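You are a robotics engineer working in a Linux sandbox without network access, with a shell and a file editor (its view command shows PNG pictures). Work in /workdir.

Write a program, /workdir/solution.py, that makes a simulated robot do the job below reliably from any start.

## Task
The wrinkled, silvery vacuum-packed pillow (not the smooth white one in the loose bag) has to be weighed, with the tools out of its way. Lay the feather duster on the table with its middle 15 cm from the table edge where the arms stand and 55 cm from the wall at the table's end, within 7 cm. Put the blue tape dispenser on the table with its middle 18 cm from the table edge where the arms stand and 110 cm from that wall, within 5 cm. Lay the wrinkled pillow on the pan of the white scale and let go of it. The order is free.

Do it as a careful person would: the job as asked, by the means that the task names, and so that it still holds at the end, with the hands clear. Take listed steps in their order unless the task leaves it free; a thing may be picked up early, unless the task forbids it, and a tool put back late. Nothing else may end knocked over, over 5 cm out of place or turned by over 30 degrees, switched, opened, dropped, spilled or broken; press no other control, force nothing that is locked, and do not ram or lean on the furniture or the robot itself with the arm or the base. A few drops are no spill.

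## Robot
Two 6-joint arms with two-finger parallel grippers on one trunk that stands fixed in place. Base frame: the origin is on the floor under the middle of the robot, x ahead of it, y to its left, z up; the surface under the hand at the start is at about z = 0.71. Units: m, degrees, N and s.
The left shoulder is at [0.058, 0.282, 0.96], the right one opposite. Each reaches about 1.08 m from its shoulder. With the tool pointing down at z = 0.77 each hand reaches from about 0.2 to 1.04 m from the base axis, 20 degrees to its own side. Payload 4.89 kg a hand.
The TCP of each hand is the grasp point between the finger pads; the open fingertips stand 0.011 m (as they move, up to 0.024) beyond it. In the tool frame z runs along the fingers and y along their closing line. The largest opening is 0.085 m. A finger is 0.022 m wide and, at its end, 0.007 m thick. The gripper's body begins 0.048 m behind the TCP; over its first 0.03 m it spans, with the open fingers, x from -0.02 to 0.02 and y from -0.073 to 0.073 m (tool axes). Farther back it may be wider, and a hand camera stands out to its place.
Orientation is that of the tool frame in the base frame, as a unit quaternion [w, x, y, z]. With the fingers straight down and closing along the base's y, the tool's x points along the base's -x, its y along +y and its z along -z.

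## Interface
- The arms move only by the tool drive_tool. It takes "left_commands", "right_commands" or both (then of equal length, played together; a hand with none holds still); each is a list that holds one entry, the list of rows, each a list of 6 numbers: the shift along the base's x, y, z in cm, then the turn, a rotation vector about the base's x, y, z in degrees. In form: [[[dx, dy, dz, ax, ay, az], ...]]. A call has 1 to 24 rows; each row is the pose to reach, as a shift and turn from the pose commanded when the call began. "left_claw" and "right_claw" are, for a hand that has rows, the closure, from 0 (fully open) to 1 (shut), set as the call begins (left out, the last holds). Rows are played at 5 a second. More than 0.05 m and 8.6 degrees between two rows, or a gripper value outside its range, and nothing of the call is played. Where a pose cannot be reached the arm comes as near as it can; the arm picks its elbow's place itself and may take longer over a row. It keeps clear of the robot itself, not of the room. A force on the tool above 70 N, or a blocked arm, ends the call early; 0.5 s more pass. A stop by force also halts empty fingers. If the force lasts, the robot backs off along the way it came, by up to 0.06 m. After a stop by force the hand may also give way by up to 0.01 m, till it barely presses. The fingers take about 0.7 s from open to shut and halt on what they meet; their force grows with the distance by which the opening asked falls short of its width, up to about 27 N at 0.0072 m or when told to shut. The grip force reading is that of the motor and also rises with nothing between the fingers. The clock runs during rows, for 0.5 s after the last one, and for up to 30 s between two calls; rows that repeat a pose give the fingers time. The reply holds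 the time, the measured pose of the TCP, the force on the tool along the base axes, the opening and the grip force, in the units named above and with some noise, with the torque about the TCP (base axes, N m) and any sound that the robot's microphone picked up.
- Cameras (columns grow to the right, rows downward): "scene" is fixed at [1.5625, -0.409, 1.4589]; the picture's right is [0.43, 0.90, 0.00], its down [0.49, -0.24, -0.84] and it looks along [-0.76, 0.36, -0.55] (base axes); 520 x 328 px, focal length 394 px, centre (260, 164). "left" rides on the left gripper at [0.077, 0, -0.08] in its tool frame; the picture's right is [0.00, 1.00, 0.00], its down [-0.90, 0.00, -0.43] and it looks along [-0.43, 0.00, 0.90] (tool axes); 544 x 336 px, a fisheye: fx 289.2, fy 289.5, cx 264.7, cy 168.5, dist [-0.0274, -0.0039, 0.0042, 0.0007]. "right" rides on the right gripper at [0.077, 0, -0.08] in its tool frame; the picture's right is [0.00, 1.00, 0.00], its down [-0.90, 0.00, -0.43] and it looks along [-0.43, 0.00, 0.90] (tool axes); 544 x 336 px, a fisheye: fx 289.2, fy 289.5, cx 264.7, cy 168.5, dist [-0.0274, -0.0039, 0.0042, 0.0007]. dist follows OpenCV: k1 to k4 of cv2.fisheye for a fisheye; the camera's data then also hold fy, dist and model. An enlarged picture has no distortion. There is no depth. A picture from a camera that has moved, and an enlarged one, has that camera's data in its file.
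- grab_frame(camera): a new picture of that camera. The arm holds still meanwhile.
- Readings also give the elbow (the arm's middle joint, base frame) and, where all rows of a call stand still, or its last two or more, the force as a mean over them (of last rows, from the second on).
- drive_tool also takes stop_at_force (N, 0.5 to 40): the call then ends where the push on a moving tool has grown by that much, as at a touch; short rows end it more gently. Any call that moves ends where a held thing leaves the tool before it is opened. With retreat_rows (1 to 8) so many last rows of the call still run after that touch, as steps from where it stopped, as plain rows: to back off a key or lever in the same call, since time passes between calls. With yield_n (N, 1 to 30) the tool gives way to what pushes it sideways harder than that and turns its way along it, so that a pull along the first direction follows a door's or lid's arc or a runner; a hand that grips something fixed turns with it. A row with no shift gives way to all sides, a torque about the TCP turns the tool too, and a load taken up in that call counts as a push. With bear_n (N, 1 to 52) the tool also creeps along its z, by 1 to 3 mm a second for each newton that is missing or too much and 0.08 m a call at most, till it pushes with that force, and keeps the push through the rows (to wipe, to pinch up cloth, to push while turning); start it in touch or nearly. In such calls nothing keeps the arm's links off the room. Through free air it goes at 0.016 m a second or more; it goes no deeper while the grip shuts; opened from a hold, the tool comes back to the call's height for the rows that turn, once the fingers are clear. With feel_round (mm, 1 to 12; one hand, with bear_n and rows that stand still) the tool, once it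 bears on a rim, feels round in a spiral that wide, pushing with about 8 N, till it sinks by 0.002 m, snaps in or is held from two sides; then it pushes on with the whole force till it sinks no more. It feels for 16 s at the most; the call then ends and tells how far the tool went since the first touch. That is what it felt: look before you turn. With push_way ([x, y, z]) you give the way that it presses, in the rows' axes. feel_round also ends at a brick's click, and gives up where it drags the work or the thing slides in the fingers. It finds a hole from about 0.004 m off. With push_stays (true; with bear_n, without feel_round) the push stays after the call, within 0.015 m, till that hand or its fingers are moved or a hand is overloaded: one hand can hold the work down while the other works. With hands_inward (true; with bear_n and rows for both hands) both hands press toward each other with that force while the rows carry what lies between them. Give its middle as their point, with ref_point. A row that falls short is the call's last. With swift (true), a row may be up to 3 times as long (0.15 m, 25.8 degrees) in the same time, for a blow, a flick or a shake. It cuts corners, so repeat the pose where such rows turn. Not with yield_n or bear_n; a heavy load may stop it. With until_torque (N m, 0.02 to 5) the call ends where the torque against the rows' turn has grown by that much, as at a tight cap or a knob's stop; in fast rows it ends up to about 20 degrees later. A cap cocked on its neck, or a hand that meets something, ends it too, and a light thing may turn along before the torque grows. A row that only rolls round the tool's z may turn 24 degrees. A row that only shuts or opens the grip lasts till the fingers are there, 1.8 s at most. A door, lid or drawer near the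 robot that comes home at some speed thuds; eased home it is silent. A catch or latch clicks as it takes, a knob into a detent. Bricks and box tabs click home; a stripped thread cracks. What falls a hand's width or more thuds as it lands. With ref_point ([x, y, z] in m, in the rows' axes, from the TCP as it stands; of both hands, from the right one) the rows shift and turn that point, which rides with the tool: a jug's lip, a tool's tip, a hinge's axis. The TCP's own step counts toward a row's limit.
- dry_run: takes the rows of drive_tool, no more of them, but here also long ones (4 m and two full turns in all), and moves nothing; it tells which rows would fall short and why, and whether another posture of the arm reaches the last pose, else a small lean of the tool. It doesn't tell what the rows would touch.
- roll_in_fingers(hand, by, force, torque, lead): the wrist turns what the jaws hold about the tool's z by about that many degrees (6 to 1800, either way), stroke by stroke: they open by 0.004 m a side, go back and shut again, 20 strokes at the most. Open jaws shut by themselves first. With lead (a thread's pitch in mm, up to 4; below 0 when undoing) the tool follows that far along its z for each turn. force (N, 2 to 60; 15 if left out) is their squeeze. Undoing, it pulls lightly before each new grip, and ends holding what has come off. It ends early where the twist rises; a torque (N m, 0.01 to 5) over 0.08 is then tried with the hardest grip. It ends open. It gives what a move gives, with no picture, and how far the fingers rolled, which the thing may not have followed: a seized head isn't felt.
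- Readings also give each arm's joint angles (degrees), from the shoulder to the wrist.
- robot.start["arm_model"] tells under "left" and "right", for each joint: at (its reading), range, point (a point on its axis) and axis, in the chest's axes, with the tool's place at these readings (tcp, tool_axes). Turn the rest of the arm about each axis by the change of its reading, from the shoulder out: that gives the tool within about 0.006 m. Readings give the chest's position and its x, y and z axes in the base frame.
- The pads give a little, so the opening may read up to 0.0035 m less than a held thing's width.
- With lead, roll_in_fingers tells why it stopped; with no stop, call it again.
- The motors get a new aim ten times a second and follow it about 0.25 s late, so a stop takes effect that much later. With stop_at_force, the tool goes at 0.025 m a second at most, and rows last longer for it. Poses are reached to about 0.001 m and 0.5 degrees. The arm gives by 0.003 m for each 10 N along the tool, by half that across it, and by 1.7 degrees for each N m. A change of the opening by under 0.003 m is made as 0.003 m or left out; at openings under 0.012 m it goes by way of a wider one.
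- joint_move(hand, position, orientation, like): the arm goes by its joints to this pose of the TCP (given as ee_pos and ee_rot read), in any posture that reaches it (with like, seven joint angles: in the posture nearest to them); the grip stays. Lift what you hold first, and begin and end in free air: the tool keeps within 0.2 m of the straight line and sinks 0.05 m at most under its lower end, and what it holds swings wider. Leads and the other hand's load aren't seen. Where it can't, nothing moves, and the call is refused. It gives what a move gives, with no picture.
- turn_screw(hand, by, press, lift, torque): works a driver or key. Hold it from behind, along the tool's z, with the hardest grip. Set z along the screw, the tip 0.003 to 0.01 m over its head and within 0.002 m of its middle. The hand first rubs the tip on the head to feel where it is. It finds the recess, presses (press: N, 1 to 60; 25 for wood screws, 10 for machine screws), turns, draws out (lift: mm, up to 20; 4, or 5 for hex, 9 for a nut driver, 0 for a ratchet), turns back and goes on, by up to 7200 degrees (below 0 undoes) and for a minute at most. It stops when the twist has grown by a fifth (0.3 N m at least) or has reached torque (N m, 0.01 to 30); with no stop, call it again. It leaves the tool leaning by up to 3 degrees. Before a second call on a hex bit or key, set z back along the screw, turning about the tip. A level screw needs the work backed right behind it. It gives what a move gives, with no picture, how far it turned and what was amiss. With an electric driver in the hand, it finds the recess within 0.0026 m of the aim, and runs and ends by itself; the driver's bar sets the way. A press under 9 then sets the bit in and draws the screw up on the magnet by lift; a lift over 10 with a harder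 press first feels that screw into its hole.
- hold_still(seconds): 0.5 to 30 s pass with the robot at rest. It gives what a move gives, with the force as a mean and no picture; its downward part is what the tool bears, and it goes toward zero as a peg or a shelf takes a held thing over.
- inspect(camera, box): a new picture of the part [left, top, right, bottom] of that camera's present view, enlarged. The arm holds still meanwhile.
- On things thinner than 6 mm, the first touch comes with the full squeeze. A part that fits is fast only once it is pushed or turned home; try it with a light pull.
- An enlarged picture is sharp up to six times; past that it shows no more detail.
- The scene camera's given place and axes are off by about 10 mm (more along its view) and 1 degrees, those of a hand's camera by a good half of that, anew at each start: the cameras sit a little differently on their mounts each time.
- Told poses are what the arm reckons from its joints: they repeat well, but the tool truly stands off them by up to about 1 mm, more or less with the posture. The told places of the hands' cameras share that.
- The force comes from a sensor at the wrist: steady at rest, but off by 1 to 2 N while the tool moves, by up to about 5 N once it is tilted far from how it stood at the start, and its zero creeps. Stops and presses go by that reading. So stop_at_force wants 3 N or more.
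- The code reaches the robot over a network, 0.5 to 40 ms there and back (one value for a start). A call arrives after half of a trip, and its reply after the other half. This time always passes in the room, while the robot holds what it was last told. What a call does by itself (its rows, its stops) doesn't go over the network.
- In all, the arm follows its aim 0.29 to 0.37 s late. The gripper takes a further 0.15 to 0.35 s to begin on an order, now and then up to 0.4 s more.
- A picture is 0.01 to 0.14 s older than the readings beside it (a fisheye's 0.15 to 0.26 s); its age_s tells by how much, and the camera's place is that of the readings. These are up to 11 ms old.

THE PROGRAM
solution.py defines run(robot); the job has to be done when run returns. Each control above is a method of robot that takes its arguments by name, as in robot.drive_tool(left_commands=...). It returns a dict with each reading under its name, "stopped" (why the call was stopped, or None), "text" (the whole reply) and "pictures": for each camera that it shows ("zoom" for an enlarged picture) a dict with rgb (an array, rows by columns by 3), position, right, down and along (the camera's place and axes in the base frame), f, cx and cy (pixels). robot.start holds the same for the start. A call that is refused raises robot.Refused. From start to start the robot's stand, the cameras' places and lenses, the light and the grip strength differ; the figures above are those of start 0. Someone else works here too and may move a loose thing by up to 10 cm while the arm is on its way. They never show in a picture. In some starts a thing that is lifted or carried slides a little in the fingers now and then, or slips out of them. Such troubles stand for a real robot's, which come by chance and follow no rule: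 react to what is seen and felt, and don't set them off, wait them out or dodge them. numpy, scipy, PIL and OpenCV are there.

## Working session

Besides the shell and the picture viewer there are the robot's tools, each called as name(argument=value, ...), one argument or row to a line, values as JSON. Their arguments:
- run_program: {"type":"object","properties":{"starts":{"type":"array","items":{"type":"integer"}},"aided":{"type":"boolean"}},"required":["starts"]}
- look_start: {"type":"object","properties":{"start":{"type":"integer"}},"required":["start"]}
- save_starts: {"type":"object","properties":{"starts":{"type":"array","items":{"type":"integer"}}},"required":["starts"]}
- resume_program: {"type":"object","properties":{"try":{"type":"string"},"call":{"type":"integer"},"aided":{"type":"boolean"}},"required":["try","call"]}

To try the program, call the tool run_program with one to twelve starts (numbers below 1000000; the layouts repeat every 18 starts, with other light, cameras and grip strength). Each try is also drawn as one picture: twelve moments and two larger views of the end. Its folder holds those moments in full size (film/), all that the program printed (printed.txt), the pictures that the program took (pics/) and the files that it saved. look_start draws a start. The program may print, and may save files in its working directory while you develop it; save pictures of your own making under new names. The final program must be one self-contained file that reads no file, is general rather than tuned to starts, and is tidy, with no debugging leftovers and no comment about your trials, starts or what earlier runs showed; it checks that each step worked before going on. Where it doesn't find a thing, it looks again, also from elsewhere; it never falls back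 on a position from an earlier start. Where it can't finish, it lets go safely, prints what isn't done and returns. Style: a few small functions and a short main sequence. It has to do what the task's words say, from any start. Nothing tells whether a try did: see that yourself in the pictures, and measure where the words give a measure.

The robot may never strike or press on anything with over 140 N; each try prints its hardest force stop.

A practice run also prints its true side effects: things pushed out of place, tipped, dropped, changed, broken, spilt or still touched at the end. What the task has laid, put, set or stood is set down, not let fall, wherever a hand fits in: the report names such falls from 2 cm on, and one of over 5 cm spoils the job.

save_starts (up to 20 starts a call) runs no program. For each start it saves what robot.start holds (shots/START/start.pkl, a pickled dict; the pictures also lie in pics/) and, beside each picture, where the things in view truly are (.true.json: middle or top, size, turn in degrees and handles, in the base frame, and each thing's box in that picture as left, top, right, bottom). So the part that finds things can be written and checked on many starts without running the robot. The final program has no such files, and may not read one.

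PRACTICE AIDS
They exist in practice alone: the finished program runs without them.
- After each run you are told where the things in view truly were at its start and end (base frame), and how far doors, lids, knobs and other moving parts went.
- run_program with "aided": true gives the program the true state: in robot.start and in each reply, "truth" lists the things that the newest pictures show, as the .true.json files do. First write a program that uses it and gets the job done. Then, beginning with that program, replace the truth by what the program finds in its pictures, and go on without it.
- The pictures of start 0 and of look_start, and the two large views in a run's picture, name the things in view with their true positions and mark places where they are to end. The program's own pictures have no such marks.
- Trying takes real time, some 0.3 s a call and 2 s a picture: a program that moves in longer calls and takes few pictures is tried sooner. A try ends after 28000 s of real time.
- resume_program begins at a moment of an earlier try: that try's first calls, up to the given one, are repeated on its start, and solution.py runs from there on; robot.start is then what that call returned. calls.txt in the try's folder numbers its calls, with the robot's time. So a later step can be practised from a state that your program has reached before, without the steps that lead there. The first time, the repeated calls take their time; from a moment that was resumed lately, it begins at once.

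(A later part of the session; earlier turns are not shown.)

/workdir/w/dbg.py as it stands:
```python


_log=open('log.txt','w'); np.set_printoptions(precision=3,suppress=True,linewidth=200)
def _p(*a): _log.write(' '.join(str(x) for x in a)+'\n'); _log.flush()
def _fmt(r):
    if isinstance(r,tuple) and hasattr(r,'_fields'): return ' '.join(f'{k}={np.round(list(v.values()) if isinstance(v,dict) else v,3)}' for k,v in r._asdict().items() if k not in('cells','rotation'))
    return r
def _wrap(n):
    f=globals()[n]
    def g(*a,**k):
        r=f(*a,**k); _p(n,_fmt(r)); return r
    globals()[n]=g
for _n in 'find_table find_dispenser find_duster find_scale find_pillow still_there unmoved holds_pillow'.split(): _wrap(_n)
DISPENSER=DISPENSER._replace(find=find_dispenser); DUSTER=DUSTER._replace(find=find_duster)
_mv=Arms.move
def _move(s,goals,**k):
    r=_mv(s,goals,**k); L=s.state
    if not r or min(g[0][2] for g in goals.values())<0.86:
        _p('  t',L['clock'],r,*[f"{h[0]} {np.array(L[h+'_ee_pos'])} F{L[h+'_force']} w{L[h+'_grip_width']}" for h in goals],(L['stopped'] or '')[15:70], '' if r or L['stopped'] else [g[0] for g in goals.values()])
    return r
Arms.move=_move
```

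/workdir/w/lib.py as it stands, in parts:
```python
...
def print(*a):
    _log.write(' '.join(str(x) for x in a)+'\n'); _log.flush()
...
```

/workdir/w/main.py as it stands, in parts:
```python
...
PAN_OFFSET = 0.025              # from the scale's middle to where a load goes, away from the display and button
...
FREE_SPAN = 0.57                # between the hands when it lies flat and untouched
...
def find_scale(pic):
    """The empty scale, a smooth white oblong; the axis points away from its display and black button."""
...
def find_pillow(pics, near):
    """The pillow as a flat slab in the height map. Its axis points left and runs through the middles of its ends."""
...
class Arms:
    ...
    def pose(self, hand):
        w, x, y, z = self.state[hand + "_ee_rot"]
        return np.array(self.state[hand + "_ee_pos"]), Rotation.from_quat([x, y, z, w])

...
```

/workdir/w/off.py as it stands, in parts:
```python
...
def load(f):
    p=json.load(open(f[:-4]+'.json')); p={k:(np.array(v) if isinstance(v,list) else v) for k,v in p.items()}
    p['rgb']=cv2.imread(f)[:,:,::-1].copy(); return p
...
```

run_program(
  starts=[200,201,202,203,204,205,206,207,208,209,210,211],
)

```text
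start 200: the program ran to its end; ended at 192 s after 117 calls; force stops 0; side effects: none; picture: runs/018_start200/film.png
truly, at the start (base frame, m): feather duster middle [1.03, 0.386, 0.727], turned -170.0 degrees; packing table back strip top [0.415, -0.25, 0.71], turned 90.0 degrees; tape dispenser middle [0.636, -0.152, 0.758], turned 90.0 degrees; vacuum-packed pillow middle [0.97, -0.059, 0.74]; parcel scale pan top [0.668, -0.15, 0.728], turned -90.0 degrees; parcel scale tare button middle [0.564, -0.205, 0.729], slid to -0.0 (shut 0.0, open 0.002); tape brake middle [0.672, -0.189, 0.758], turned to -0.0 degrees (shut 0.0, open 2.0); packing tape roll middle [0.668, -0.15, 0.758], turned to 0.0 degrees (shut 0.0, open 360.0); parcel scale middle [0.65, -0.15, 0.719], turned -90.0 degrees; packing tape roll middle [0.605, 0.44, 0.734], turned 90.0 degrees
truly, at the end (base frame, m): feather duster middle [0.431, 0.052, 0.727], turned -93.0 degrees; packing table back strip top [0.415, -0.25, 0.71], turned 90.0 degrees; tape dispenser middle [0.46, -0.507, 0.74], turned 83.0 degrees; vacuum-packed pillow middle [0.679, -0.142, 0.756]; parcel scale pan top [0.668, -0.15, 0.728], turned -90.0 degrees; packing tape roll middle [0.492, -0.509, 0.74], turned to -0.2 degrees (shut 0.0, open 360.0); tape brake middle [0.492, -0.549, 0.74], turned to -0.0 degrees (shut 0.0, open 2.0); packing tape roll middle [0.6, 0.3, 0.734], turned 90.0 degrees; packing tape roll middle [0.605, 0.44, 0.734], turned 90.0 degrees; parcel scale tare button middle [0.564, -0.205, 0.729], slid to -0.0 (shut 0.0, open 0.002); shipping label middle [0.6, 0.14, 0.71], turned -98.0 degrees
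truly, parts that move: parcel scale tare button slides from 0 (shut) to 2 (open) mm: -0 at the start, -0 to -0 on the way, -0 at the end; tape brake turns from 0 (shut) to 2 (open) degrees: -0 at the start, -0 to -0 on the way, -0 at the end; packing tape roll turns from 0 (shut) to 360 (open) degrees: 0 at the start, 0 to 0 on the way, 0 at the end; packing tape roll turns from 0 (shut) to 360 (open) degrees: -0.1 at the start, -0.1 to -0.1 on the way, -0.1 at the end; packing tape roll turns from 0 (shut) to 360 (open) degrees: -0.1 at the start, -0.1 to -0.1 on the way, -0.1 at the end; packing tape roll turns from 0 (shut) to 360 (open) degrees: -0.2 at the start, -0.2 to -0.2 on the way, -0.2 at the end; packing tape roll turns from 0 (shut) to 360 (open) degrees: -0.2 at the start, -0.2 to -0.2 on the way, -0.2 at the end; packing tape roll turns from 0 (shut) to 360 (open) degrees: -0.2 at the start, -0.2 to -0.2 on the way, -0.2 at the end

start 201: the program ran to its end; ended at 189 s after 120 calls; force stops 0; side effects: none; picture: runs/018_start201/film.png
truly, at the start (base frame, m): feather duster middle [1.03, 0.486, 0.727], turned -170.0 degrees; packing table back strip top [0.415, -0.15, 0.71], turned 90.0 degrees; tape dispenser middle [0.636, -0.052, 0.758], turned 90.0 degrees; vacuum-packed pillow middle [0.97, 0.041, 0.74]; parcel scale pan top [0.668, -0.05, 0.728], turned -90.0 degrees; tape brake middle [0.672, -0.089, 0.758], turned to -0.0 degrees (shut 0.0, open 2.0); packing tape roll middle [0.668, -0.05, 0.758], turned to 0.0 degrees (shut 0.0, open 360.0); parcel scale tare button middle [0.564, -0.105, 0.729], slid to -0.0 (shut 0.0, open 0.002); parcel scale middle [0.65, -0.05, 0.719], turned -90.0 degrees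; packing tape roll middle [0.605, 0.54, 0.734], turned 90.0 degrees; packing tape roll middle [0.6, 0.4, 0.734], turned 90.0 degrees; shipping label middle [0.6, 0.24, 0.71], turned -98.0 degrees
truly, at the end (base frame, m): feather duster middle [0.438, 0.153, 0.727], turned -91.0 degrees; packing table back strip top [0.415, -0.15, 0.71], turned 90.0 degrees; tape dispenser middle [0.463, -0.399, 0.74], turned 83.0 degrees; vacuum-packed pillow middle [0.673, -0.049, 0.756]; parcel scale pan top [0.668, -0.05, 0.728], turned -90.0 degrees; tape brake middle [0.495, -0.44, 0.74], turned to -0.0 degrees (shut 0.0, open 2.0); packing tape roll middle [0.495, -0.401, 0.74], turned to -0.7 degrees (shut 0.0, open 360.0); packing tape roll middle [0.6, 0.4, 0.734], turned 90.0 degrees; shipping label middle [0.6, 0.24, 0.71], turned -98.0 degrees
truly, parts that move: tape brake turns from 0 (shut) to 2 (open) degrees: -0 at the start, -0 to -0 on the way, -0 at the end; packing tape roll turns from 0 (shut) to 360 (open) degrees: 0 at the start, 0 to 0 on the way, 0 at the end; parcel scale tare button slides from 0 (shut) to 2 (open) mm: -0 at the start, -0 to -0 on the way, -0 at the end; packing tape roll turns from 0 (shut) to 360 (open) degrees: 0 at the start, -0.7 to 0 on the way, -0.7 at the end; packing tape roll turns from 0 (shut) to 360 (open) degrees: -0.7 at the start, -0.7 to -0.7 on the way, -0.7 at the end; packing tape roll turns from 0 (shut) to 360 (open) degrees: -0.7 at the start, -0.7 to -0.7 on the way, -0.7 at the end; packing tape roll turns from 0 (shut) to 360 (open) degrees: -0.7 at the start, -0.7 to -0.7 on the way, -0.7 at the end; packing tape roll turns from 0 (shut) to 360 (open) degrees: -0.7 at the start, -0.7 to -0.7 on the way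, -0.7 at the end

start 202: the program ran to its end; ended at 188 s after 117 calls; force stops 0; side effects: none; picture: runs/018_start202/film.png
truly, at the start (base frame, m): feather duster middle [0.98, 0.436, 0.727], turned -170.0 degrees; packing table back strip top [0.365, -0.2, 0.71], turned 90.0 degrees; tape dispenser middle [0.586, -0.102, 0.758], turned 90.0 degrees; vacuum-packed pillow middle [0.92, -0.009, 0.74]; parcel scale pan top [0.618, -0.1, 0.728], turned -90.0 degrees; tape brake middle [0.622, -0.139, 0.758], turned to -0.0 degrees (shut 0.0, open 2.0); packing tape roll middle [0.618, -0.1, 0.758], turned to 0.0 degrees (shut 0.0, open 360.0); parcel scale tare button middle [0.514, -0.155, 0.729], slid to -0.0 (shut 0.0, open 0.002); parcel scale middle [0.6, -0.1, 0.719], turned -90.0 degrees; packing tape roll middle [0.555, 0.49, 0.734], turned 90.0 degrees; packing tape roll middle [0.55, 0.35, 0.734], turned 90.0 degrees; shipping label middle [0.55, 0.19, 0.71], turned -98.0 degrees
truly, at the end (base frame, m): feather duster middle [0.38, 0.11, 0.727], turned -88.0 degrees; packing table back strip top [0.365, -0.2, 0.71], turned 90.0 degrees; tape dispenser middle [0.413, -0.45, 0.74], turned 97.0 degrees; vacuum-packed pillow middle [0.625, -0.099, 0.756]; parcel scale pan top [0.618, -0.1, 0.728], turned -90.0 degrees; packing tape roll middle [0.445, -0.444, 0.74], turned to -5.7 degrees (shut 0.0, open 360.0); tape brake middle [0.454, -0.482, 0.74], turned to -0.0 degrees (shut 0.0, open 2.0); packing tape roll middle [0.55, 0.35, 0.734], turned 90.0 degrees; shipping label middle [0.55, 0.19, 0.71], turned -98.0 degrees; packing tape roll middle [0.555, 0.49, 0.734], turned 90.0 degrees
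truly, parts that move: tape brake turns from 0 (shut) to 2 (open) degrees: -0 at the start, -0 to -0 on the way, -0 at the end; packing tape roll turns from 0 (shut) to 360 (open) degrees: 0 at the start, 0 to 0 on the way, 0 at the end; parcel scale tare button slides from 0 (shut) to 2 (open) mm: -0 at the start, -0 to -0 on the way, -0 at the end; packing tape roll turns from 0 (shut) to 360 (open) degrees: -1.8 at the start, -1.9 to -1.8 on the way, -1.9 at the end; packing tape roll turns from 0 (shut) to 360 (open) degrees: -1.9 at the start, -1.9 to -1.9 on the way, -1.9 at the end; packing tape roll turns from 0 (shut) to 360 (open) degrees: -5.6 at the start, -5.6 to -5.6 on the way, -5.6 at the end; packing tape roll turns from 0 (shut) to 360 (open) degrees: -5.6 at the start, -5.6 to -5.6 on the way, -5.6 at the end; packing tape roll turns from 0 (shut) to 360 (open) degrees: -5.7 at the start, -5.7 to -5.7 on the way, -5.7 at the end

start 203: the program ran to its end; ended at 181 s after 117 calls; force stops 0; side effects: none; picture: runs/018_start203/film.png
truly, at the start (base frame, m): feather duster middle [0.98, 0.386, 0.727], turned -170.0 degrees; packing table back strip top [0.365, -0.25, 0.71], turned 90.0 degrees; tape dispenser middle [0.586, -0.152, 0.758], turned 90.0 degrees; vacuum-packed pillow middle [0.92, -0.059, 0.74]; parcel scale pan top [0.618, -0.15, 0.728], turned -90.0 degrees; tape brake middle [0.622, -0.189, 0.758], turned to -0.0 degrees (shut 0.0, open 2.0); packing tape roll middle [0.618, -0.15, 0.758], turned to 0.0 degrees (shut 0.0, open 360.0); parcel scale middle [0.6, -0.15, 0.719], turned -90.0 degrees; parcel scale tare button middle [0.514, -0.205, 0.729], slid to -0.0 (shut 0.0, open 0.002);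 packing tape roll middle [0.555, 0.44, 0.734], turned 90.0 degrees; shipping label middle [0.55, 0.14, 0.71], turned -98.0 degrees; packing tape roll middle [0.55, 0.3, 0.734], turned 90.0 degrees
truly, at the end (base frame, m): feather duster middle [0.385, 0.044, 0.727], turned -88.0 degrees; packing table back strip top [0.365, -0.25, 0.71], turned 90.0 degrees; tape dispenser middle [0.414, -0.504, 0.74], turned 86.0 degrees; vacuum-packed pillow middle [0.624, -0.141, 0.756]; parcel scale pan top [0.618, -0.15, 0.728], turned -90.0 degrees; packing tape roll middle [0.447, -0.504, 0.74], turned to -0.2 degrees (shut 0.0, open 360.0); tape brake middle [0.448, -0.544, 0.74], turned to -0.0 degrees (shut 0.0, open 2.0); packing tape roll middle [0.55, 0.3, 0.734], turned 90.0 degrees; packing tape roll middle [0.555, 0.44, 0.734], turned 90.0 degrees; shipping label middle [0.55, 0.14, 0.71], turned -98.0 degrees; parcel scale tare button middle [0.514, -0.205, 0.729], slid to -0.0 (shut 0.0, open 0.002)
truly, parts that move: tape brake turns from 0 (shut) to 2 (open) degrees: -0 at the start, -0 to -0 on the way, -0 at the end; packing tape roll turns from 0 (shut) to 360 (open) degrees: 0 at the start, 0 to 0 on the way, 0 at the end; parcel scale tare button slides from 0 (shut) to 2 (open) mm: -0 at the start, -0 to -0 on the way, -0 at the end; packing tape roll turns from 0 (shut) to 360 (open) degrees: 0 at the start, 0 to 0 on the way, 0 at the end; packing tape roll turns from 0 (shut) to 360 (open) degrees: 0 at the start, 0 to 0 on the way, 0 at the end; packing tape roll turns from 0 (shut) to 360 (open) degrees: -0.2 at the start, -0.2 to -0.2 on the way, -0.2 at the end; packing tape roll turns from 0 (shut) to 360 (open) degrees: -0.2 at the start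, -0.2 to -0.2 on the way, -0.2 at the end; packing tape roll turns from 0 (shut) to 360 (open) degrees: -0.2 at the start, -0.2 to -0.2 on the way, -0.2 at the end

start 204: the program ran to its end; ended at 186 s after 117 calls; force stops 0; side effects: none; picture: runs/018_start204/film.png
truly, at the start (base frame, m): feather duster middle [0.98, 0.486, 0.727], turned -170.0 degrees; packing table back strip top [0.365, -0.15, 0.71], turned 90.0 degrees; tape dispenser middle [0.586, -0.052, 0.758], turned 90.0 degrees; vacuum-packed pillow middle [0.92, 0.041, 0.74]; parcel scale pan top [0.618, -0.05, 0.728], turned -90.0 degrees; parcel scale tare button middle [0.514, -0.105, 0.729], slid to -0.0 (shut 0.0, open 0.002); tape brake middle [0.622, -0.089, 0.758], turned to -0.0 degrees (shut 0.0, open 2.0); packing tape roll middle [0.618, -0.05, 0.758], turned to 0.0 degrees (shut 0.0, open 360.0); packing tape roll middle [0.55, 0.4, 0.734], turned 90.0 degrees; parcel scale middle [0.6, -0.05, 0.719], turned -90.0 degrees; packing tape roll middle [0.555, 0.54, 0.734], turned 90.0 degrees; shipping label middle [0.55, 0.24, 0.71], turned -98.0 degrees; bag bundle middle [0.819, 0.648, 0.78]
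truly, at the end (base frame, m): feather duster middle [0.389, 0.146, 0.727], turned -93.0 degrees; packing table back strip top [0.365, -0.15, 0.71], turned 90.0 degrees; tape dispenser middle [0.417, -0.412, 0.74], turned 97.0 degrees; vacuum-packed pillow middle [0.632, -0.042, 0.756]; parcel scale pan top [0.618, -0.05, 0.728], turned -90.0 degrees; packing tape roll middle [0.449, -0.406, 0.74], turned to -3.6 degrees (shut 0.0, open 360.0); tape brake middle [0.458, -0.444, 0.74], turned to -0.0 degrees (shut 0.0, open 2.0); packing tape roll middle [0.55, 0.4, 0.734], turned 90.0 degrees; shipping label middle [0.55, 0.24, 0.71], turned -98.0 degrees
truly, parts that move: parcel scale tare button slides from 0 (shut) to 2 (open) mm: -0 at the start, -0 to -0 on the way, -0 at the end; tape brake turns from 0 (shut) to 2 (open) degrees: -0 at the start, -0 to -0 on the way, -0 at the end; packing tape roll turns from 0 (shut) to 360 (open) degrees: 0 at the start, 0 to 0 on the way, 0 at the end; packing tape roll turns from 0 (shut) to 360 (open) degrees: 0 at the start, -3.6 to 0 on the way, -3.6 at the end; packing tape roll turns from 0 (shut) to 360 (open) degrees: -3.2 at the start, -3.2 to -3.2 on the way, -3.2 at the end; packing tape roll turns from 0 (shut) to 360 (open) degrees: -3.2 at the start, -3.2 to -3.2 on the way, -3.2 at the end; packing tape roll turns from 0 (shut) to 360 (open) degrees: -3.5 at the start, -3.5 to -3.5 on the way, -3.5 at the end; packing tape roll turns from 0 (shut) to 360 (open) degrees: -3.6 at the start, -3.6 to -3.6 on the way, -3.6 at the end

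start 205: the program ran to its end; ended at 191 s after 117 calls; force stops 0; side effects: none; picture: runs/018_start205/film.png
truly, at the start (base frame, m): feather duster middle [1.03, 0.386, 0.727], turned -170.0 degrees; packing table back strip top [0.415, -0.25, 0.71], turned 90.0 degrees; tape dispenser middle [0.636, -0.152, 0.758], turned 90.0 degrees; vacuum-packed pillow middle [0.97, -0.059, 0.74]; parcel scale pan top [0.668, -0.15, 0.728], turned -90.0 degrees; tape brake middle [0.672, -0.189, 0.758], turned to -0.0 degrees (shut 0.0, open 2.0); parcel scale tare button middle [0.564, -0.205, 0.729], slid to -0.0 (shut 0.0, open 0.002); packing tape roll middle [0.668, -0.15, 0.758], turned to 0.0 degrees (shut 0.0, open 360.0); parcel scale middle [0.65, -0.15, 0.719], turned -90.0 degrees; packing tape roll middle [0.605, 0.44, 0.734], turned 90.0 degrees; packing tape roll middle [0.6, 0.3, 0.734], turned 90.0 degrees
truly, at the end (base frame, m): feather duster middle [0.427, 0.052, 0.727], turned -87.0 degrees; packing table back strip top [0.415, -0.25, 0.71], turned 90.0 degrees; tape dispenser middle [0.462, -0.511, 0.74], turned 90.0 degrees; vacuum-packed pillow middle [0.671, -0.146, 0.756]; parcel scale pan top [0.668, -0.15, 0.728], turned -90.0 degrees; packing tape roll middle [0.495, -0.509, 0.74], turned to -1.3 degrees (shut 0.0, open 360.0); tape brake middle [0.499, -0.548, 0.74], turned to -0.0 degrees (shut 0.0, open 2.0); packing tape roll middle [0.6, 0.3, 0.734], turned 90.0 degrees; packing tape roll middle [0.605, 0.44, 0.734], turned 90.0 degrees; parcel scale tare button middle [0.564, -0.205, 0.729], slid to -0.0 (shut 0.0, open 0.002); shipping label middle [0.6, 0.14, 0.71], turned -98.0 degrees
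truly, parts that move: tape brake turns from 0 (shut) to 2 (open) degrees: -0 at the start, -0 to -0 on the way, -0 at the end; parcel scale tare button slides from 0 (shut) to 2 (open) mm: -0 at the start, -0 to -0 on the way, -0 at the end; packing tape roll turns from 0 (shut) to 360 (open) degrees: 0 at the start, 0 to 0 on the way, 0 at the end; packing tape roll turns from 0 (shut) to 360 (open) degrees: -1.1 at the start, -1.1 to -1.1 on the way, -1.1 at the end; packing tape roll turns from 0 (shut) to 360 (open) degrees: -1.1 at the start, -1.1 to -1.1 on the way, -1.1 at the end; packing tape roll turns from 0 (shut) to 360 (open) degrees: -1.3 at the start, -1.3 to -1.3 on the way, -1.3 at the end; packing tape roll turns from 0 (shut) to 360 (open) degrees: -1.3 at the start, -1.3 to -1.3 on the way, -1.3 at the end; packing tape roll turns from 0 (shut) to 360 (open) degrees: -1.3 at the start, -1.3 to -1.3 on the way, -1.3 at the end

start 206: the program ran to its end; ended at 190 s after 117 calls; force stops 0; side effects: none; picture: runs/018_start206/film.png
truly, at the start (base frame, m): feather duster middle [1.03, 0.486, 0.727], turned -170.0 degrees; packing table back strip top [0.415, -0.15, 0.71], turned 90.0 degrees; tape dispenser middle [0.636, -0.052, 0.758], turned 90.0 degrees; vacuum-packed pillow middle [0.97, 0.041, 0.74]; parcel scale pan top [0.668, -0.05, 0.728], turned -90.0 degrees; parcel scale tare button middle [0.564, -0.105, 0.729], slid to -0.0 (shut 0.0, open 0.002); tape brake middle [0.672, -0.089, 0.758], turned to -0.0 degrees (shut 0.0, open 2.0); packing tape roll middle [0.668, -0.05, 0.758], turned to 0.0 degrees (shut 0.0, open 360.0); packing tape roll middle [0.6, 0.4, 0.734], turned 90.0 degrees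; parcel scale middle [0.65, -0.05, 0.719], turned -90.0 degrees; shipping label middle [0.6, 0.24, 0.71], turned -98.0 degrees; packing tape roll middle [0.605, 0.54, 0.734], turned 90.0 degrees; bag bundle middle [0.869, 0.648, 0.78]
truly, at the end (base frame, m): feather duster middle [0.428, 0.15, 0.727], turned -92.0 degrees; packing table back strip top [0.415, -0.15, 0.71], turned 90.0 degrees; tape dispenser middle [0.461, -0.409, 0.74], turned 89.0 degrees; vacuum-packed pillow middle [0.679, -0.045, 0.756]; parcel scale pan top [0.668, -0.05, 0.728], turned -90.0 degrees; packing tape roll middle [0.494, -0.407, 0.74], turned to -1.2 degrees (shut 0.0, open 360.0); tape brake middle [0.498, -0.446, 0.74], turned to -0.0 degrees (shut 0.0, open 2.0); packing tape roll middle [0.6, 0.4, 0.734], turned 90.0 degrees; shipping label middle [0.6, 0.24, 0.71], turned -98.0 degrees
truly, parts that move: parcel scale tare button slides from 0 (shut) to 2 (open) mm: -0 at the start, -0 to -0 on the way, -0 at the end; tape brake turns from 0 (shut) to 2 (open) degrees: -0 at the start, -0 to -0 on the way, -0 at the end; packing tape roll turns from 0 (shut) to 360 (open) degrees: 0 at the start, 0 to 0 on the way, 0 at the end; packing tape roll turns from 0 (shut) to 360 (open) degrees: 0 at the start, -1.2 to 0 on the way, -1.2 at the end; packing tape roll turns from 0 (shut) to 360 (open) degrees: -0.9 at the start, -0.9 to -0.9 on the way, -0.9 at the end; packing tape roll turns from 0 (shut) to 360 (open) degrees: -0.9 at the start, -0.9 to -0.9 on the way, -0.9 at the end; packing tape roll turns from 0 (shut) to 360 (open) degrees: -1.2 at the start, -1.2 to -1.2 on the way, -1.2 at the end; packing tape roll turns from 0 (shut) to 360 (open) degrees: -1.2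 at the start, -1.2 to -1.2 on the way, -1.2 at the end

start 207: the program ran to its end; ended at 240 s after 153 calls; force stops 0; side effects: none; picture: runs/018_start207/film.png
truly, at the start (base frame, m): feather duster middle [0.98, 0.436, 0.727], turned -170.0 degrees; packing table back strip top [0.365, -0.2, 0.71], turned 90.0 degrees; tape dispenser middle [0.586, -0.102, 0.758], turned 90.0 degrees; vacuum-packed pillow middle [0.92, -0.009, 0.74]; parcel scale pan top [0.618, -0.1, 0.728], turned -90.0 degrees; tape brake middle [0.622, -0.139, 0.758], turned to -0.0 degrees (shut 0.0, open 2.0); packing tape roll middle [0.618, -0.1, 0.758], turned to 0.0 degrees (shut 0.0, open 360.0); parcel scale tare button middle [0.514, -0.155, 0.729], slid to -0.0 (shut 0.0, open 0.002); packing tape roll middle [0.555, 0.49, 0.734], turned 90.0 degrees; parcel scale middle [0.6, -0.1, 0.719], turned -90.0 degrees; packing tape roll middle [0.55, 0.35, 0.734], turned 90.0 degrees
truly, at the end (base frame, m): feather duster middle [0.369, 0.121, 0.727], turned -89.0 degrees; packing table back strip top [0.365, -0.2, 0.71], turned 90.0 degrees; tape dispenser middle [0.421, -0.453, 0.74], turned 100.0 degrees; vacuum-packed pillow middle [0.624, -0.087, 0.756]; parcel scale pan top [0.618, -0.1, 0.728], turned -90.0 degrees; packing tape roll middle [0.453, -0.445, 0.74], turned to -4.3 degrees (shut 0.0, open 360.0); tape brake middle [0.464, -0.483, 0.74], turned to -0.0 degrees (shut 0.0, open 2.0); packing tape roll middle [0.55, 0.35, 0.734], turned 90.0 degrees; shipping label middle [0.55, 0.19, 0.71], turned -98.0 degrees; packing tape roll middle [0.555, 0.49, 0.734], turned 90.0 degrees
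truly, parts that move: tape brake turns from 0 (shut) to 2 (open) degrees: -0 at the start, -0 to -0 on the way, -0 at the end; packing tape roll turns from 0 (shut) to 360 (open) degrees: 0 at the start, 0 to 0 on the way, 0 at the end; parcel scale tare button slides from 0 (shut) to 2 (open) mm: -0 at the start, -0 to -0 on the way, -0 at the end; packing tape roll turns from 0 (shut) to 360 (open) degrees: -4 at the start, -4 to -4 on the way, -4 at the end; packing tape roll turns from 0 (shut) to 360 (open) degrees: -4 at the start, -4 to -4 on the way, -4 at the end; packing tape roll turns from 0 (shut) to 360 (open) degrees: -4.2 at the start, -4.2 to -4.2 on the way, -4.2 at the end; packing tape roll turns from 0 (shut) to 360 (open) degrees: -4.2 at the start, -4.2 to -4.2 on the way, -4.2 at the end; packing tape roll turns from 0 (shut) to 360 (open) degrees: -4.3 at the start, -4.3 to -4.3 on the way, -4.3 at the end

start 208: the program ran to its end; ended at 192 s after 117 calls; force stops 0; side effects: none; picture: runs/018_start208/film.png
truly, at the start (base frame, m): feather duster middle [1.03, 0.386, 0.727], turned -170.0 degrees; packing table back strip top [0.415, -0.25, 0.71], turned 90.0 degrees; tape dispenser middle [0.636, -0.152, 0.758], turned 90.0 degrees; vacuum-packed pillow middle [0.97, -0.059, 0.74]; parcel scale pan top [0.668, -0.15, 0.728], turned -90.0 degrees; tape brake middle [0.672, -0.189, 0.758], turned to -0.0 degrees (shut 0.0, open 2.0); packing tape roll middle [0.668, -0.15, 0.758], turned to 0.0 degrees (shut 0.0, open 360.0); parcel scale tare button middle [0.564, -0.205, 0.729], slid to -0.0 (shut 0.0, open 0.002); parcel scale middle [0.65, -0.15, 0.719], turned -90.0 degrees; packing tape roll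 middle [0.605, 0.44, 0.734], turned 90.0 degrees; shipping label middle [0.6, 0.14, 0.71], turned -98.0 degrees; packing tape roll middle [0.6, 0.3, 0.734], turned 90.0 degrees
truly, at the end (base frame, m): feather duster middle [0.424, 0.067, 0.727], turned -92.0 degrees; packing table back strip top [0.415, -0.25, 0.71], turned 90.0 degrees; tape dispenser middle [0.463, -0.501, 0.74], turned 88.0 degrees; vacuum-packed pillow middle [0.675, -0.151, 0.756]; parcel scale pan top [0.668, -0.15, 0.728], turned -90.0 degrees; packing tape roll middle [0.496, -0.5, 0.74], turned to -0.1 degrees (shut 0.0, open 360.0); tape brake middle [0.498, -0.54, 0.74], turned to -0.0 degrees (shut 0.0, open 2.0); packing tape roll middle [0.6, 0.3, 0.734], turned 90.0 degrees; packing tape roll middle [0.605, 0.44, 0.734], turned 90.0 degrees; parcel scale tare button middle [0.564, -0.205, 0.729], slid to -0.0 (shut 0.0, open 0.002); shipping label middle [0.6, 0.14, 0.71], turned -98.0 degrees
truly, parts that move: tape brake turns from 0 (shut) to 2 (open) degrees: -0 at the start, -0 to -0 on the way, -0 at the end; packing tape roll turns from 0 (shut) to 360 (open) degrees: 0 at the start, 0 to 0 on the way, 0 at the end; parcel scale tare button slides from 0 (shut) to 2 (open) mm: -0 at the start, -0 to -0 on the way, -0 at the end; packing tape roll turns from 0 (shut) to 360 (open) degrees: 0 at the start, 0 to 0 on the way, 0 at the end; packing tape roll turns from 0 (shut) to 360 (open) degrees: 0 at the start, 0 to 0 on the way, 0 at the end; packing tape roll turns from 0 (shut) to 360 (open) degrees: -0.1 at the start, -0.1 to -0.1 on the way, -0.1 at the end; packing tape roll turns from 0 (shut) to 360 (open) degrees: -0.1 at the start, -0.1 to -0.1 on the way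, -0.1 at the end; packing tape roll turns from 0 (shut) to 360 (open) degrees: -0.1 at the start, -0.1 to -0.1 on the way, -0.1 at the end

start 209: the program ran to its end; ended at 188 s after 117 calls; force stops 0; side effects: none; picture: runs/018_start209/film.png
truly, at the start (base frame, m): feather duster middle [1.03, 0.486, 0.727], turned -170.0 degrees; packing table back strip top [0.415, -0.15, 0.71], turned 90.0 degrees; tape dispenser middle [0.636, -0.052, 0.758], turned 90.0 degrees; vacuum-packed pillow middle [0.97, 0.041, 0.74]; parcel scale pan top [0.668, -0.05, 0.728], turned -90.0 degrees; tape brake middle [0.672, -0.089, 0.758], turned to -0.0 degrees (shut 0.0, open 2.0); parcel scale tare button middle [0.564, -0.105, 0.729], slid to -0.0 (shut 0.0, open 0.002); packing tape roll middle [0.668, -0.05, 0.758], turned to 0.0 degrees (shut 0.0, open 360.0); parcel scale middle [0.65, -0.05, 0.719], turned -90.0 degrees; packing tape roll middle [0.605, 0.54, 0.734], turned 90.0 degrees; packing tape roll middle [0.6, 0.4, 0.734], turned 90.0 degrees
truly, at the end (base frame, m): feather duster middle [0.427, 0.158, 0.727], turned -88.0 degrees; packing table back strip top [0.415, -0.15, 0.71], turned 90.0 degrees; tape dispenser middle [0.461, -0.394, 0.74], turned 79.0 degrees; vacuum-packed pillow middle [0.674, -0.05, 0.756]; parcel scale pan top [0.668, -0.05, 0.728], turned -90.0 degrees; tape brake middle [0.49, -0.437, 0.74], turned to -0.0 degrees (shut 0.0, open 2.0); packing tape roll middle [0.493, -0.398, 0.74], turned to 2.7 degrees (shut 0.0, open 360.0); packing tape roll middle [0.6, 0.4, 0.734], turned 90.0 degrees; shipping label middle [0.6, 0.24, 0.71], turned -98.0 degrees
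truly, parts that move: tape brake turns from 0 (shut) to 2 (open) degrees: -0 at the start, -0 to -0 on the way, -0 at the end; parcel scale tare button slides from 0 (shut) to 2 (open) mm: -0 at the start, -0 to -0 on the way, -0 at the end; packing tape roll turns from 0 (shut) to 360 (open) degrees: 0 at the start, 0 to 0 on the way, 0 at the end; packing tape roll turns from 0 (shut) to 360 (open) degrees: 0 at the start, 0 to 2.7 on the way, 2.7 at the end; packing tape roll turns from 0 (shut) to 360 (open) degrees: 2.7 at the start, 2.7 to 2.7 on the way, 2.7 at the end; packing tape roll turns from 0 (shut) to 360 (open) degrees: 2.7 at the start, 2.7 to 2.7 on the way, 2.7 at the end; packing tape roll turns from 0 (shut) to 360 (open) degrees: 2.7 at the start, 2.7 to 2.7 on the way, 2.7 at the end; packing tape roll turns from 0 (shut) to 360 (open) degrees: 2.7 at the start, 2.7 to 2.7 on the way, 2.7 at the end

start 210: the program ran to its end; ended at 182 s after 117 calls; force stops 0; side effects: none; picture: runs/018_start210/film.png
truly, at the start (base frame, m): feather duster middle [0.98, 0.436, 0.727], turned -170.0 degrees; packing table back strip top [0.365, -0.2, 0.71], turned 90.0 degrees; tape dispenser middle [0.586, -0.102, 0.758], turned 90.0 degrees; vacuum-packed pillow middle [0.92, -0.009, 0.74]; parcel scale pan top [0.618, -0.1, 0.728], turned -90.0 degrees; tape brake middle [0.622, -0.139, 0.758], turned to -0.0 degrees (shut 0.0, open 2.0); packing tape roll middle [0.618, -0.1, 0.758], turned to 0.0 degrees (shut 0.0, open 360.0); parcel scale tare button middle [0.514, -0.155, 0.729], slid to -0.0 (shut 0.0, open 0.002); parcel scale middle [0.6, -0.1, 0.719], turned -90.0 degrees; packing tape roll middle [0.555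, 0.49, 0.734], turned 90.0 degrees; packing tape roll middle [0.55, 0.35, 0.734], turned 90.0 degrees; shipping label middle [0.55, 0.19, 0.71], turned -98.0 degrees
truly, at the end (base frame, m): feather duster middle [0.379, 0.109, 0.727], turned -88.0 degrees; packing table back strip top [0.365, -0.2, 0.71], turned 90.0 degrees; tape dispenser middle [0.406, -0.449, 0.74], turned 89.0 degrees; vacuum-packed pillow middle [0.626, -0.096, 0.756]; parcel scale pan top [0.618, -0.1, 0.728], turned -90.0 degrees; packing tape roll middle [0.438, -0.448, 0.74], turned to -1.8 degrees (shut 0.0, open 360.0); tape brake middle [0.441, -0.487, 0.74], turned to -0.0 degrees (shut 0.0, open 2.0); packing tape roll middle [0.55, 0.35, 0.734], turned 90.0 degrees; shipping label middle [0.55, 0.19, 0.71], turned -98.0 degrees; packing tape roll middle [0.555, 0.49, 0.734], turned 90.0 degrees
truly, parts that move: tape brake turns from 0 (shut) to 2 (open) degrees: -0 at the start, -0 to -0 on the way, -0 at the end; packing tape roll turns from 0 (shut) to 360 (open) degrees: 0 at the start, 0 to 0 on the way, 0 at the end; parcel scale tare button slides from 0 (shut) to 2 (open) mm: -0 at the start, -0 to -0 on the way, -0 at the end; packing tape roll turns from 0 (shut) to 360 (open) degrees: -1.5 at the start, -1.5 to -1.5 on the way, -1.5 at the end; packing tape roll turns from 0 (shut) to 360 (open) degrees: -1.5 at the start, -1.5 to -1.5 on the way, -1.5 at the end; packing tape roll turns from 0 (shut) to 360 (open) degrees: -1.8 at the start, -1.8 to -1.7 on the way, -1.7 at the end; packing tape roll turns from 0 (shut) to 360 (open) degrees: -1.8 at the start, -1.8 to -1.8 on the way, -1.8 at the end; packing tape roll turns from 0 (shut) to 360 (open) degrees: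 -1.8 at the start, -1.8 to -1.8 on the way, -1.8 at the end

start 211: the program ran to its end; ended at 188 s after 117 calls; force stops 0; side effects: none; picture: runs/018_start211/film.png
truly, at the start (base frame, m): feather duster middle [1.03, 0.386, 0.727], turned -170.0 degrees; packing table back strip top [0.415, -0.25, 0.71], turned 90.0 degrees; tape dispenser middle [0.636, -0.152, 0.758], turned 90.0 degrees; vacuum-packed pillow middle [0.97, -0.059, 0.74]; parcel scale pan top [0.668, -0.15, 0.728], turned -90.0 degrees; tape brake middle [0.672, -0.189, 0.758], turned to -0.0 degrees (shut 0.0, open 2.0); packing tape roll middle [0.668, -0.15, 0.758], turned to 0.0 degrees (shut 0.0, open 360.0); parcel scale middle [0.65, -0.15, 0.719], turned -90.0 degrees; parcel scale tare button middle [0.564, -0.205, 0.729], slid to -0.0 (shut 0.0, open 0.002); packing tape roll middle [0.605, 0.44, 0.734], turned 90.0 degrees; packing tape roll middle [0.6, 0.3, 0.734], turned 90.0 degrees
truly, at the end (base frame, m): feather duster middle [0.434, 0.043, 0.727], turned -93.0 degrees; packing table back strip top [0.415, -0.25, 0.71], turned 90.0 degrees; tape dispenser middle [0.461, -0.511, 0.74], turned 86.0 degrees; vacuum-packed pillow middle [0.679, -0.142, 0.756]; parcel scale pan top [0.668, -0.15, 0.728], turned -90.0 degrees; packing tape roll middle [0.493, -0.511, 0.74], turned to -0.1 degrees (shut 0.0, open 360.0); tape brake middle [0.495, -0.551, 0.74], turned to -0.0 degrees (shut 0.0, open 2.0); packing tape roll middle [0.6, 0.3, 0.734], turned 90.0 degrees; packing tape roll middle [0.605, 0.44, 0.734], turned 90.0 degrees; parcel scale tare button middle [0.564, -0.205, 0.729], slid to -0.0 (shut 0.0, open 0.002); shipping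 label middle [0.6, 0.14, 0.71], turned -98.0 degrees
truly, parts that move: tape brake turns from 0 (shut) to 2 (open) degrees: -0 at the start, -0 to -0 on the way, -0 at the end; packing tape roll turns from 0 (shut) to 360 (open) degrees: 0 at the start, 0 to 0 on the way, 0 at the end; parcel scale tare button slides from 0 (shut) to 2 (open) mm: -0 at the start, -0 to -0 on the way, -0 at the end; packing tape roll turns from 0 (shut) to 360 (open) degrees: 0 at the start, 0 to 0 on the way, 0 at the end; packing tape roll turns from 0 (shut) to 360 (open) degrees: 0 at the start, 0 to 0 on the way, 0 at the end; packing tape roll turns from 0 (shut) to 360 (open) degrees: -0.1 at the start, -0.1 to -0.1 on the way, -0.1 at the end; packing tape roll turns from 0 (shut) to 360 (open) degrees: -0.1 at the start, -0.1 to -0.1 on the way, -0.1 at the end; packing tape roll turns from 0 (shut) to 360 (open) degrees: -0.1 at the start, -0.1 to -0.1 on the way, -0.1 at the end
```

```bash
cd /workdir && cat runs/018_*/printed.txt | head; cut -c1-150 runs/018_start207/calls.txt | awk '{printf "%s\n",$0}' | sed -n '1,5p'; grep -n . runs/018_start207/calls.txt | wc -l; awk '{print $1,$2,$3,$4}' runs/018_start207/calls.txt | tr '\n' ';' | cut -c1-200; ls runs/018_start207 runs/018_start207/pics/*.png | xargs -n1 basename | tr '\n' ' '; echo; ls runs/018_start210/pics/*.png | xargs -n1 basename | tr '\n' ' '
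```

```text
1 3.2 s drive_tool
2 4.5 s hold_still
3 4.5 s grab_frame
4 4.6 s grab_frame
5 9.4 s drive_tool
153
1 3.2 s drive_tool;2 4.5 s hold_still;3 4.5 s grab_frame;4 4.6 s grab_frame;5 9.4 s drive_tool;6 10.7 s hold_still;7 10.8 s grab_frame;8 13.2 s drive_tool;9 14.6 s hold_still;10 14.6 s grab_frame;11 1
000_left.png 000_right.png 000_scene.png 003_left.png 004_right.png 008_right.png 012_right.png 015_right.png 020_right.png 037_right.png 040_right.png 044_right.png 048_left.png 051_left.png 056_left.png 074_left.png 078_left.png 082_right.png 085_right.png 089_right.png 092_right.png 093_scene.png 099_scene.png 101_scene.png 120_right.png 124_right.png 127_right.png 130_right.png 131_scene.png 136_scene.png 138_scene.png 156_right.png 159_right.png 163_right.png 166_right.png 169_right.png 173_right.png 176_left.png 179_left.png 018_start207: calls.txt film film.png pics printed.txt solution.py 
000_left.png 000_right.png 000_scene.png 003_left.png 004_right.png 008_right.png 011_right.png 015_right.png 020_right.png 037_right.png 040_right.png 044_right.png 048_left.png 052_left.png 070_left.png 074_left.png 078_right.png 081_right.png 085_right.png 088_right.png 089_scene.png 095_scene.png 097_scene.png 116_right.png 120_right.png 123_right.png 126_right.png 130_right.png 133_right.png 136_left.png 140_left.png 
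```

View /workdir/runs/018_start207/film.png

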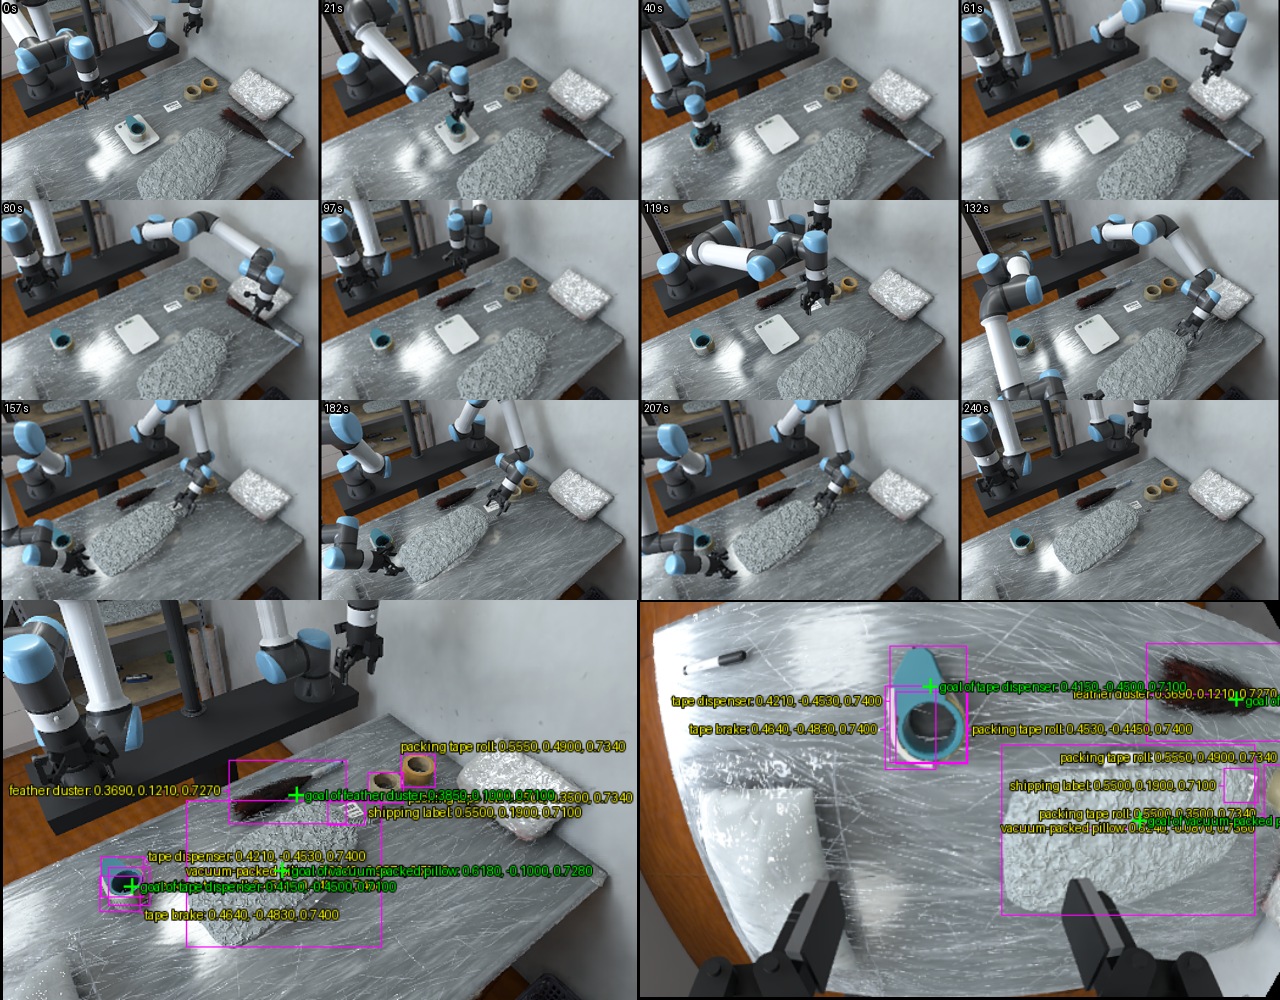

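```bash
cd /workdir && cat > w/t14.py <<'EOF'
import sys; sys.path.insert(0,'w')
from main import *; from off import *
np.set_printoptions(precision=3,suppress=True,linewidth=200)
d='runs/018_start207/pics/'
s=find_scale(load(d+'082_right.png')); print(s.middle,s.axis,s.middle+PAN_OFFSET*s.axis)
for ids,near in ((('085','089','092'),[0.93,-0.1]),(('124','127','130'),[0.62,-0.1]),(('159','163','166'),[0.62,-0.1])):
    p=find_pillow([load(d+i+'_right.png') for i in ids],np.array(near)); print(p and (p.middle,p.axis,p.ends,p.height))
EOF
python w/t14.py; python w/tile.py 2>&1 | tail -3; cat w/tile.py | head -20
```

```text
[ 0.609 -0.103] [ 1. -0.] [ 0.634 -0.103]
(array([ 0.932, -0.021]), array([-0.087,  0.996]), {'left': np.float64(0.2481985205005097), 'right': np.float64(-0.23066168536849205)}, np.float64(0.06138781549061135))
(array([ 0.634, -0.156]), array([0., 1.]), {'left': np.float64(0.2450224143408217), 'right': np.float64(-0.24351758565917866)}, np.float64(0.07396826125136481))
(array([ 0.638, -0.094]), array([0., 1.]), {'left': np.float64(0.2641967316209038), 'right': np.float64(-0.24589326837909678)}, np.float64(0.07464960276286567))
    out,cols,W=sys.argv[1],int(sys.argv[2]),int(sys.argv[3])
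               ~~~~~~~~^^^
IndexError: list index out of range
import sys,cv2,numpy as np,os
# tile.py out cols width files...
out,cols,W=sys.argv[1],int(sys.argv[2]),int(sys.argv[3])
ims=[]
for f in sys.argv[4:]:
    im=cv2.imread(f); H=int(W*0.625); s=min(W/im.shape[1],H/im.shape[0])
    im=cv2.resize(im,None,fx=s,fy=s,interpolation=cv2.INTER_CUBIC if s>1 else cv2.INTER_AREA)
    c=np.zeros((H,W,3),np.uint8); c[:im.shape[0],:im.shape[1]]=im[:H,:W]
    cv2.putText(c,os.path.basename(f)[:-4],(5,18),0,0.55,(0,255,255),1)
    ims.append(c)
while len(ims)%cols: ims.append(ims[0]*0)
cv2.imwrite(out,np.vstack([np.hstack(ims[k:k+cols]) for k in range(0,len(ims),cols)]))
```

```bash
cd /workdir && cat > w/rel.py <<'EOF'

# ---- release study (development only)
_ss=set_span
def set_span(arms,span,hands,**k):
    if span!=FREE_SPAN: return _ss(arms,span,hands,**k)
    s=np.linalg.norm((arms.pose("right")[0]-arms.pose("left")[0])[:2])
    def tr():
        r=arms.robot.grab_frame(camera='scene'); _p('   truth',[(t.get('middle')) for t in r['truth'] if 'vacuum' in t['name']] if isinstance(r['truth'],list) else str(r['truth'])[:300])
    tr()
    for sp in np.linspace(s,span,6)[1:]:
        r=_ss(arms,sp,hands,**k); tr()
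    return r
EOF
cat w/main.py w/dbg.py w/rel.py > solution.py; python - <<'EOF'
import json,glob
f=glob.glob('/workdir/shots/*/pics/*scene*.true.json')[0]; print(str(json.load(open(f)))[:400])
EOF
```

```text
{'time_s': 0.0, 'things': [{'name': 'feather duster', 'centre': [1.03, 0.486, 0.727], 'size': [0.427, 0.086, 0.046], 'yaw': -170.0, 'tilt': 2, 'foot_top_z': [0.696, 0.758], 'box': [342, 172, 404, 304]}, {'name': 'packing table back strip', 'top': [0.415, -0.15, 0.71], 'size': [1.4, 0.23], 'yaw': 90.0}, {'name': 'tape dispenser', 'centre': [0.636, -0.052, 0.758], 'size': [0.078, 0.139, 0.06], 'yaw'
```

```bash
cd /workdir && python - <<'EOF'
s=open('w/rel.py').read()
s=s.replace("""_p('   truth',[(t.get('middle')) for t in r['truth'] if 'vacuum' in t['name']] if isinstance(r['truth'],list) else str(r['truth'])[:300])""",
"""T=r['truth']; T=T.get('things',T) if isinstance(T,dict) else T; _p('   truth',[(t.get('centre'),t.get('size')) for t in T if 'vacuum' in t['name']])""")
open('w/rel.py','w').write(s)
EOF
cat w/main.py w/dbg.py w/rel.py > solution.py
```

```text
(no output)
```

run_program(
  starts=[207],
  aided=true,
)

```text
start 207: the program ran to its end; ended at 189 s after 130 calls; force stops 0; side effects: none; picture: runs/019_start207/film.png
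truly, at the start (base frame, m): feather duster middle [0.98, 0.436, 0.727], turned -170.0 degrees; packing table back strip top [0.365, -0.2, 0.71], turned 90.0 degrees; tape dispenser middle [0.586, -0.102, 0.758], turned 90.0 degrees; vacuum-packed pillow middle [0.92, -0.009, 0.74]; parcel scale pan top [0.618, -0.1, 0.728], turned -90.0 degrees; tape brake middle [0.622, -0.139, 0.758], turned to -0.0 degrees (shut 0.0, open 2.0); packing tape roll middle [0.618, -0.1, 0.758], turned to 0.0 degrees (shut 0.0, open 360.0); parcel scale tare button middle [0.514, -0.155, 0.729], slid to -0.0 (shut 0.0, open 0.002); packing tape roll middle [0.555, 0.49, 0.734], turned 90.0 degrees; parcel scale middle [0.6, -0.1, 0.719], turned -90.0 degrees; packing tape roll middle [0.55, 0.35, 0.734], turned 90.0 degrees
truly, at the end (base frame, m): feather duster middle [0.371, 0.121, 0.727], turned -87.0 degrees; packing table back strip top [0.365, -0.2, 0.71], turned 90.0 degrees; tape dispenser middle [0.421, -0.453, 0.74], turned 100.0 degrees; vacuum-packed pillow middle [0.623, -0.096, 0.756]; parcel scale pan top [0.618, -0.1, 0.728], turned -90.0 degrees; packing tape roll middle [0.452, -0.445, 0.74], turned to -4.2 degrees (shut 0.0, open 360.0); tape brake middle [0.463, -0.483, 0.74], turned to -0.0 degrees (shut 0.0, open 2.0); packing tape roll middle [0.55, 0.35, 0.734], turned 90.0 degrees; shipping label middle [0.55, 0.19, 0.71], turned -98.0 degrees; packing tape roll middle [0.555, 0.49, 0.734], turned 90.0 degrees
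truly, parts that move: tape brake turns from 0 (shut) to 2 (open) degrees: -0 at the start, -0 to -0 on the way, -0 at the end; packing tape roll turns from 0 (shut) to 360 (open) degrees: 0 at the start, 0 to 0 on the way, 0 at the end; parcel scale tare button slides from 0 (shut) to 2 (open) mm: -0 at the start, -0 to -0 on the way, -0 at the end; packing tape roll turns from 0 (shut) to 360 (open) degrees: -3.8 at the start, -3.8 to -3.8 on the way, -3.8 at the end; packing tape roll turns from 0 (shut) to 360 (open) degrees: -3.8 at the start, -3.8 to -3.8 on the way, -3.8 at the end; packing tape roll turns from 0 (shut) to 360 (open) degrees: -3.8 at the start, -3.8 to -3.8 on the way, -3.8 at the end; packing tape roll turns from 0 (shut) to 360 (open) degrees: -4.1 at the start, -4.1 to -4.1 on the way, -4.1 at the end; packing tape roll turns from 0 (shut) to 360 (open) degrees: -4.1 at the start, -4.1 to -4.1 on the way, -4.1 at the end
```

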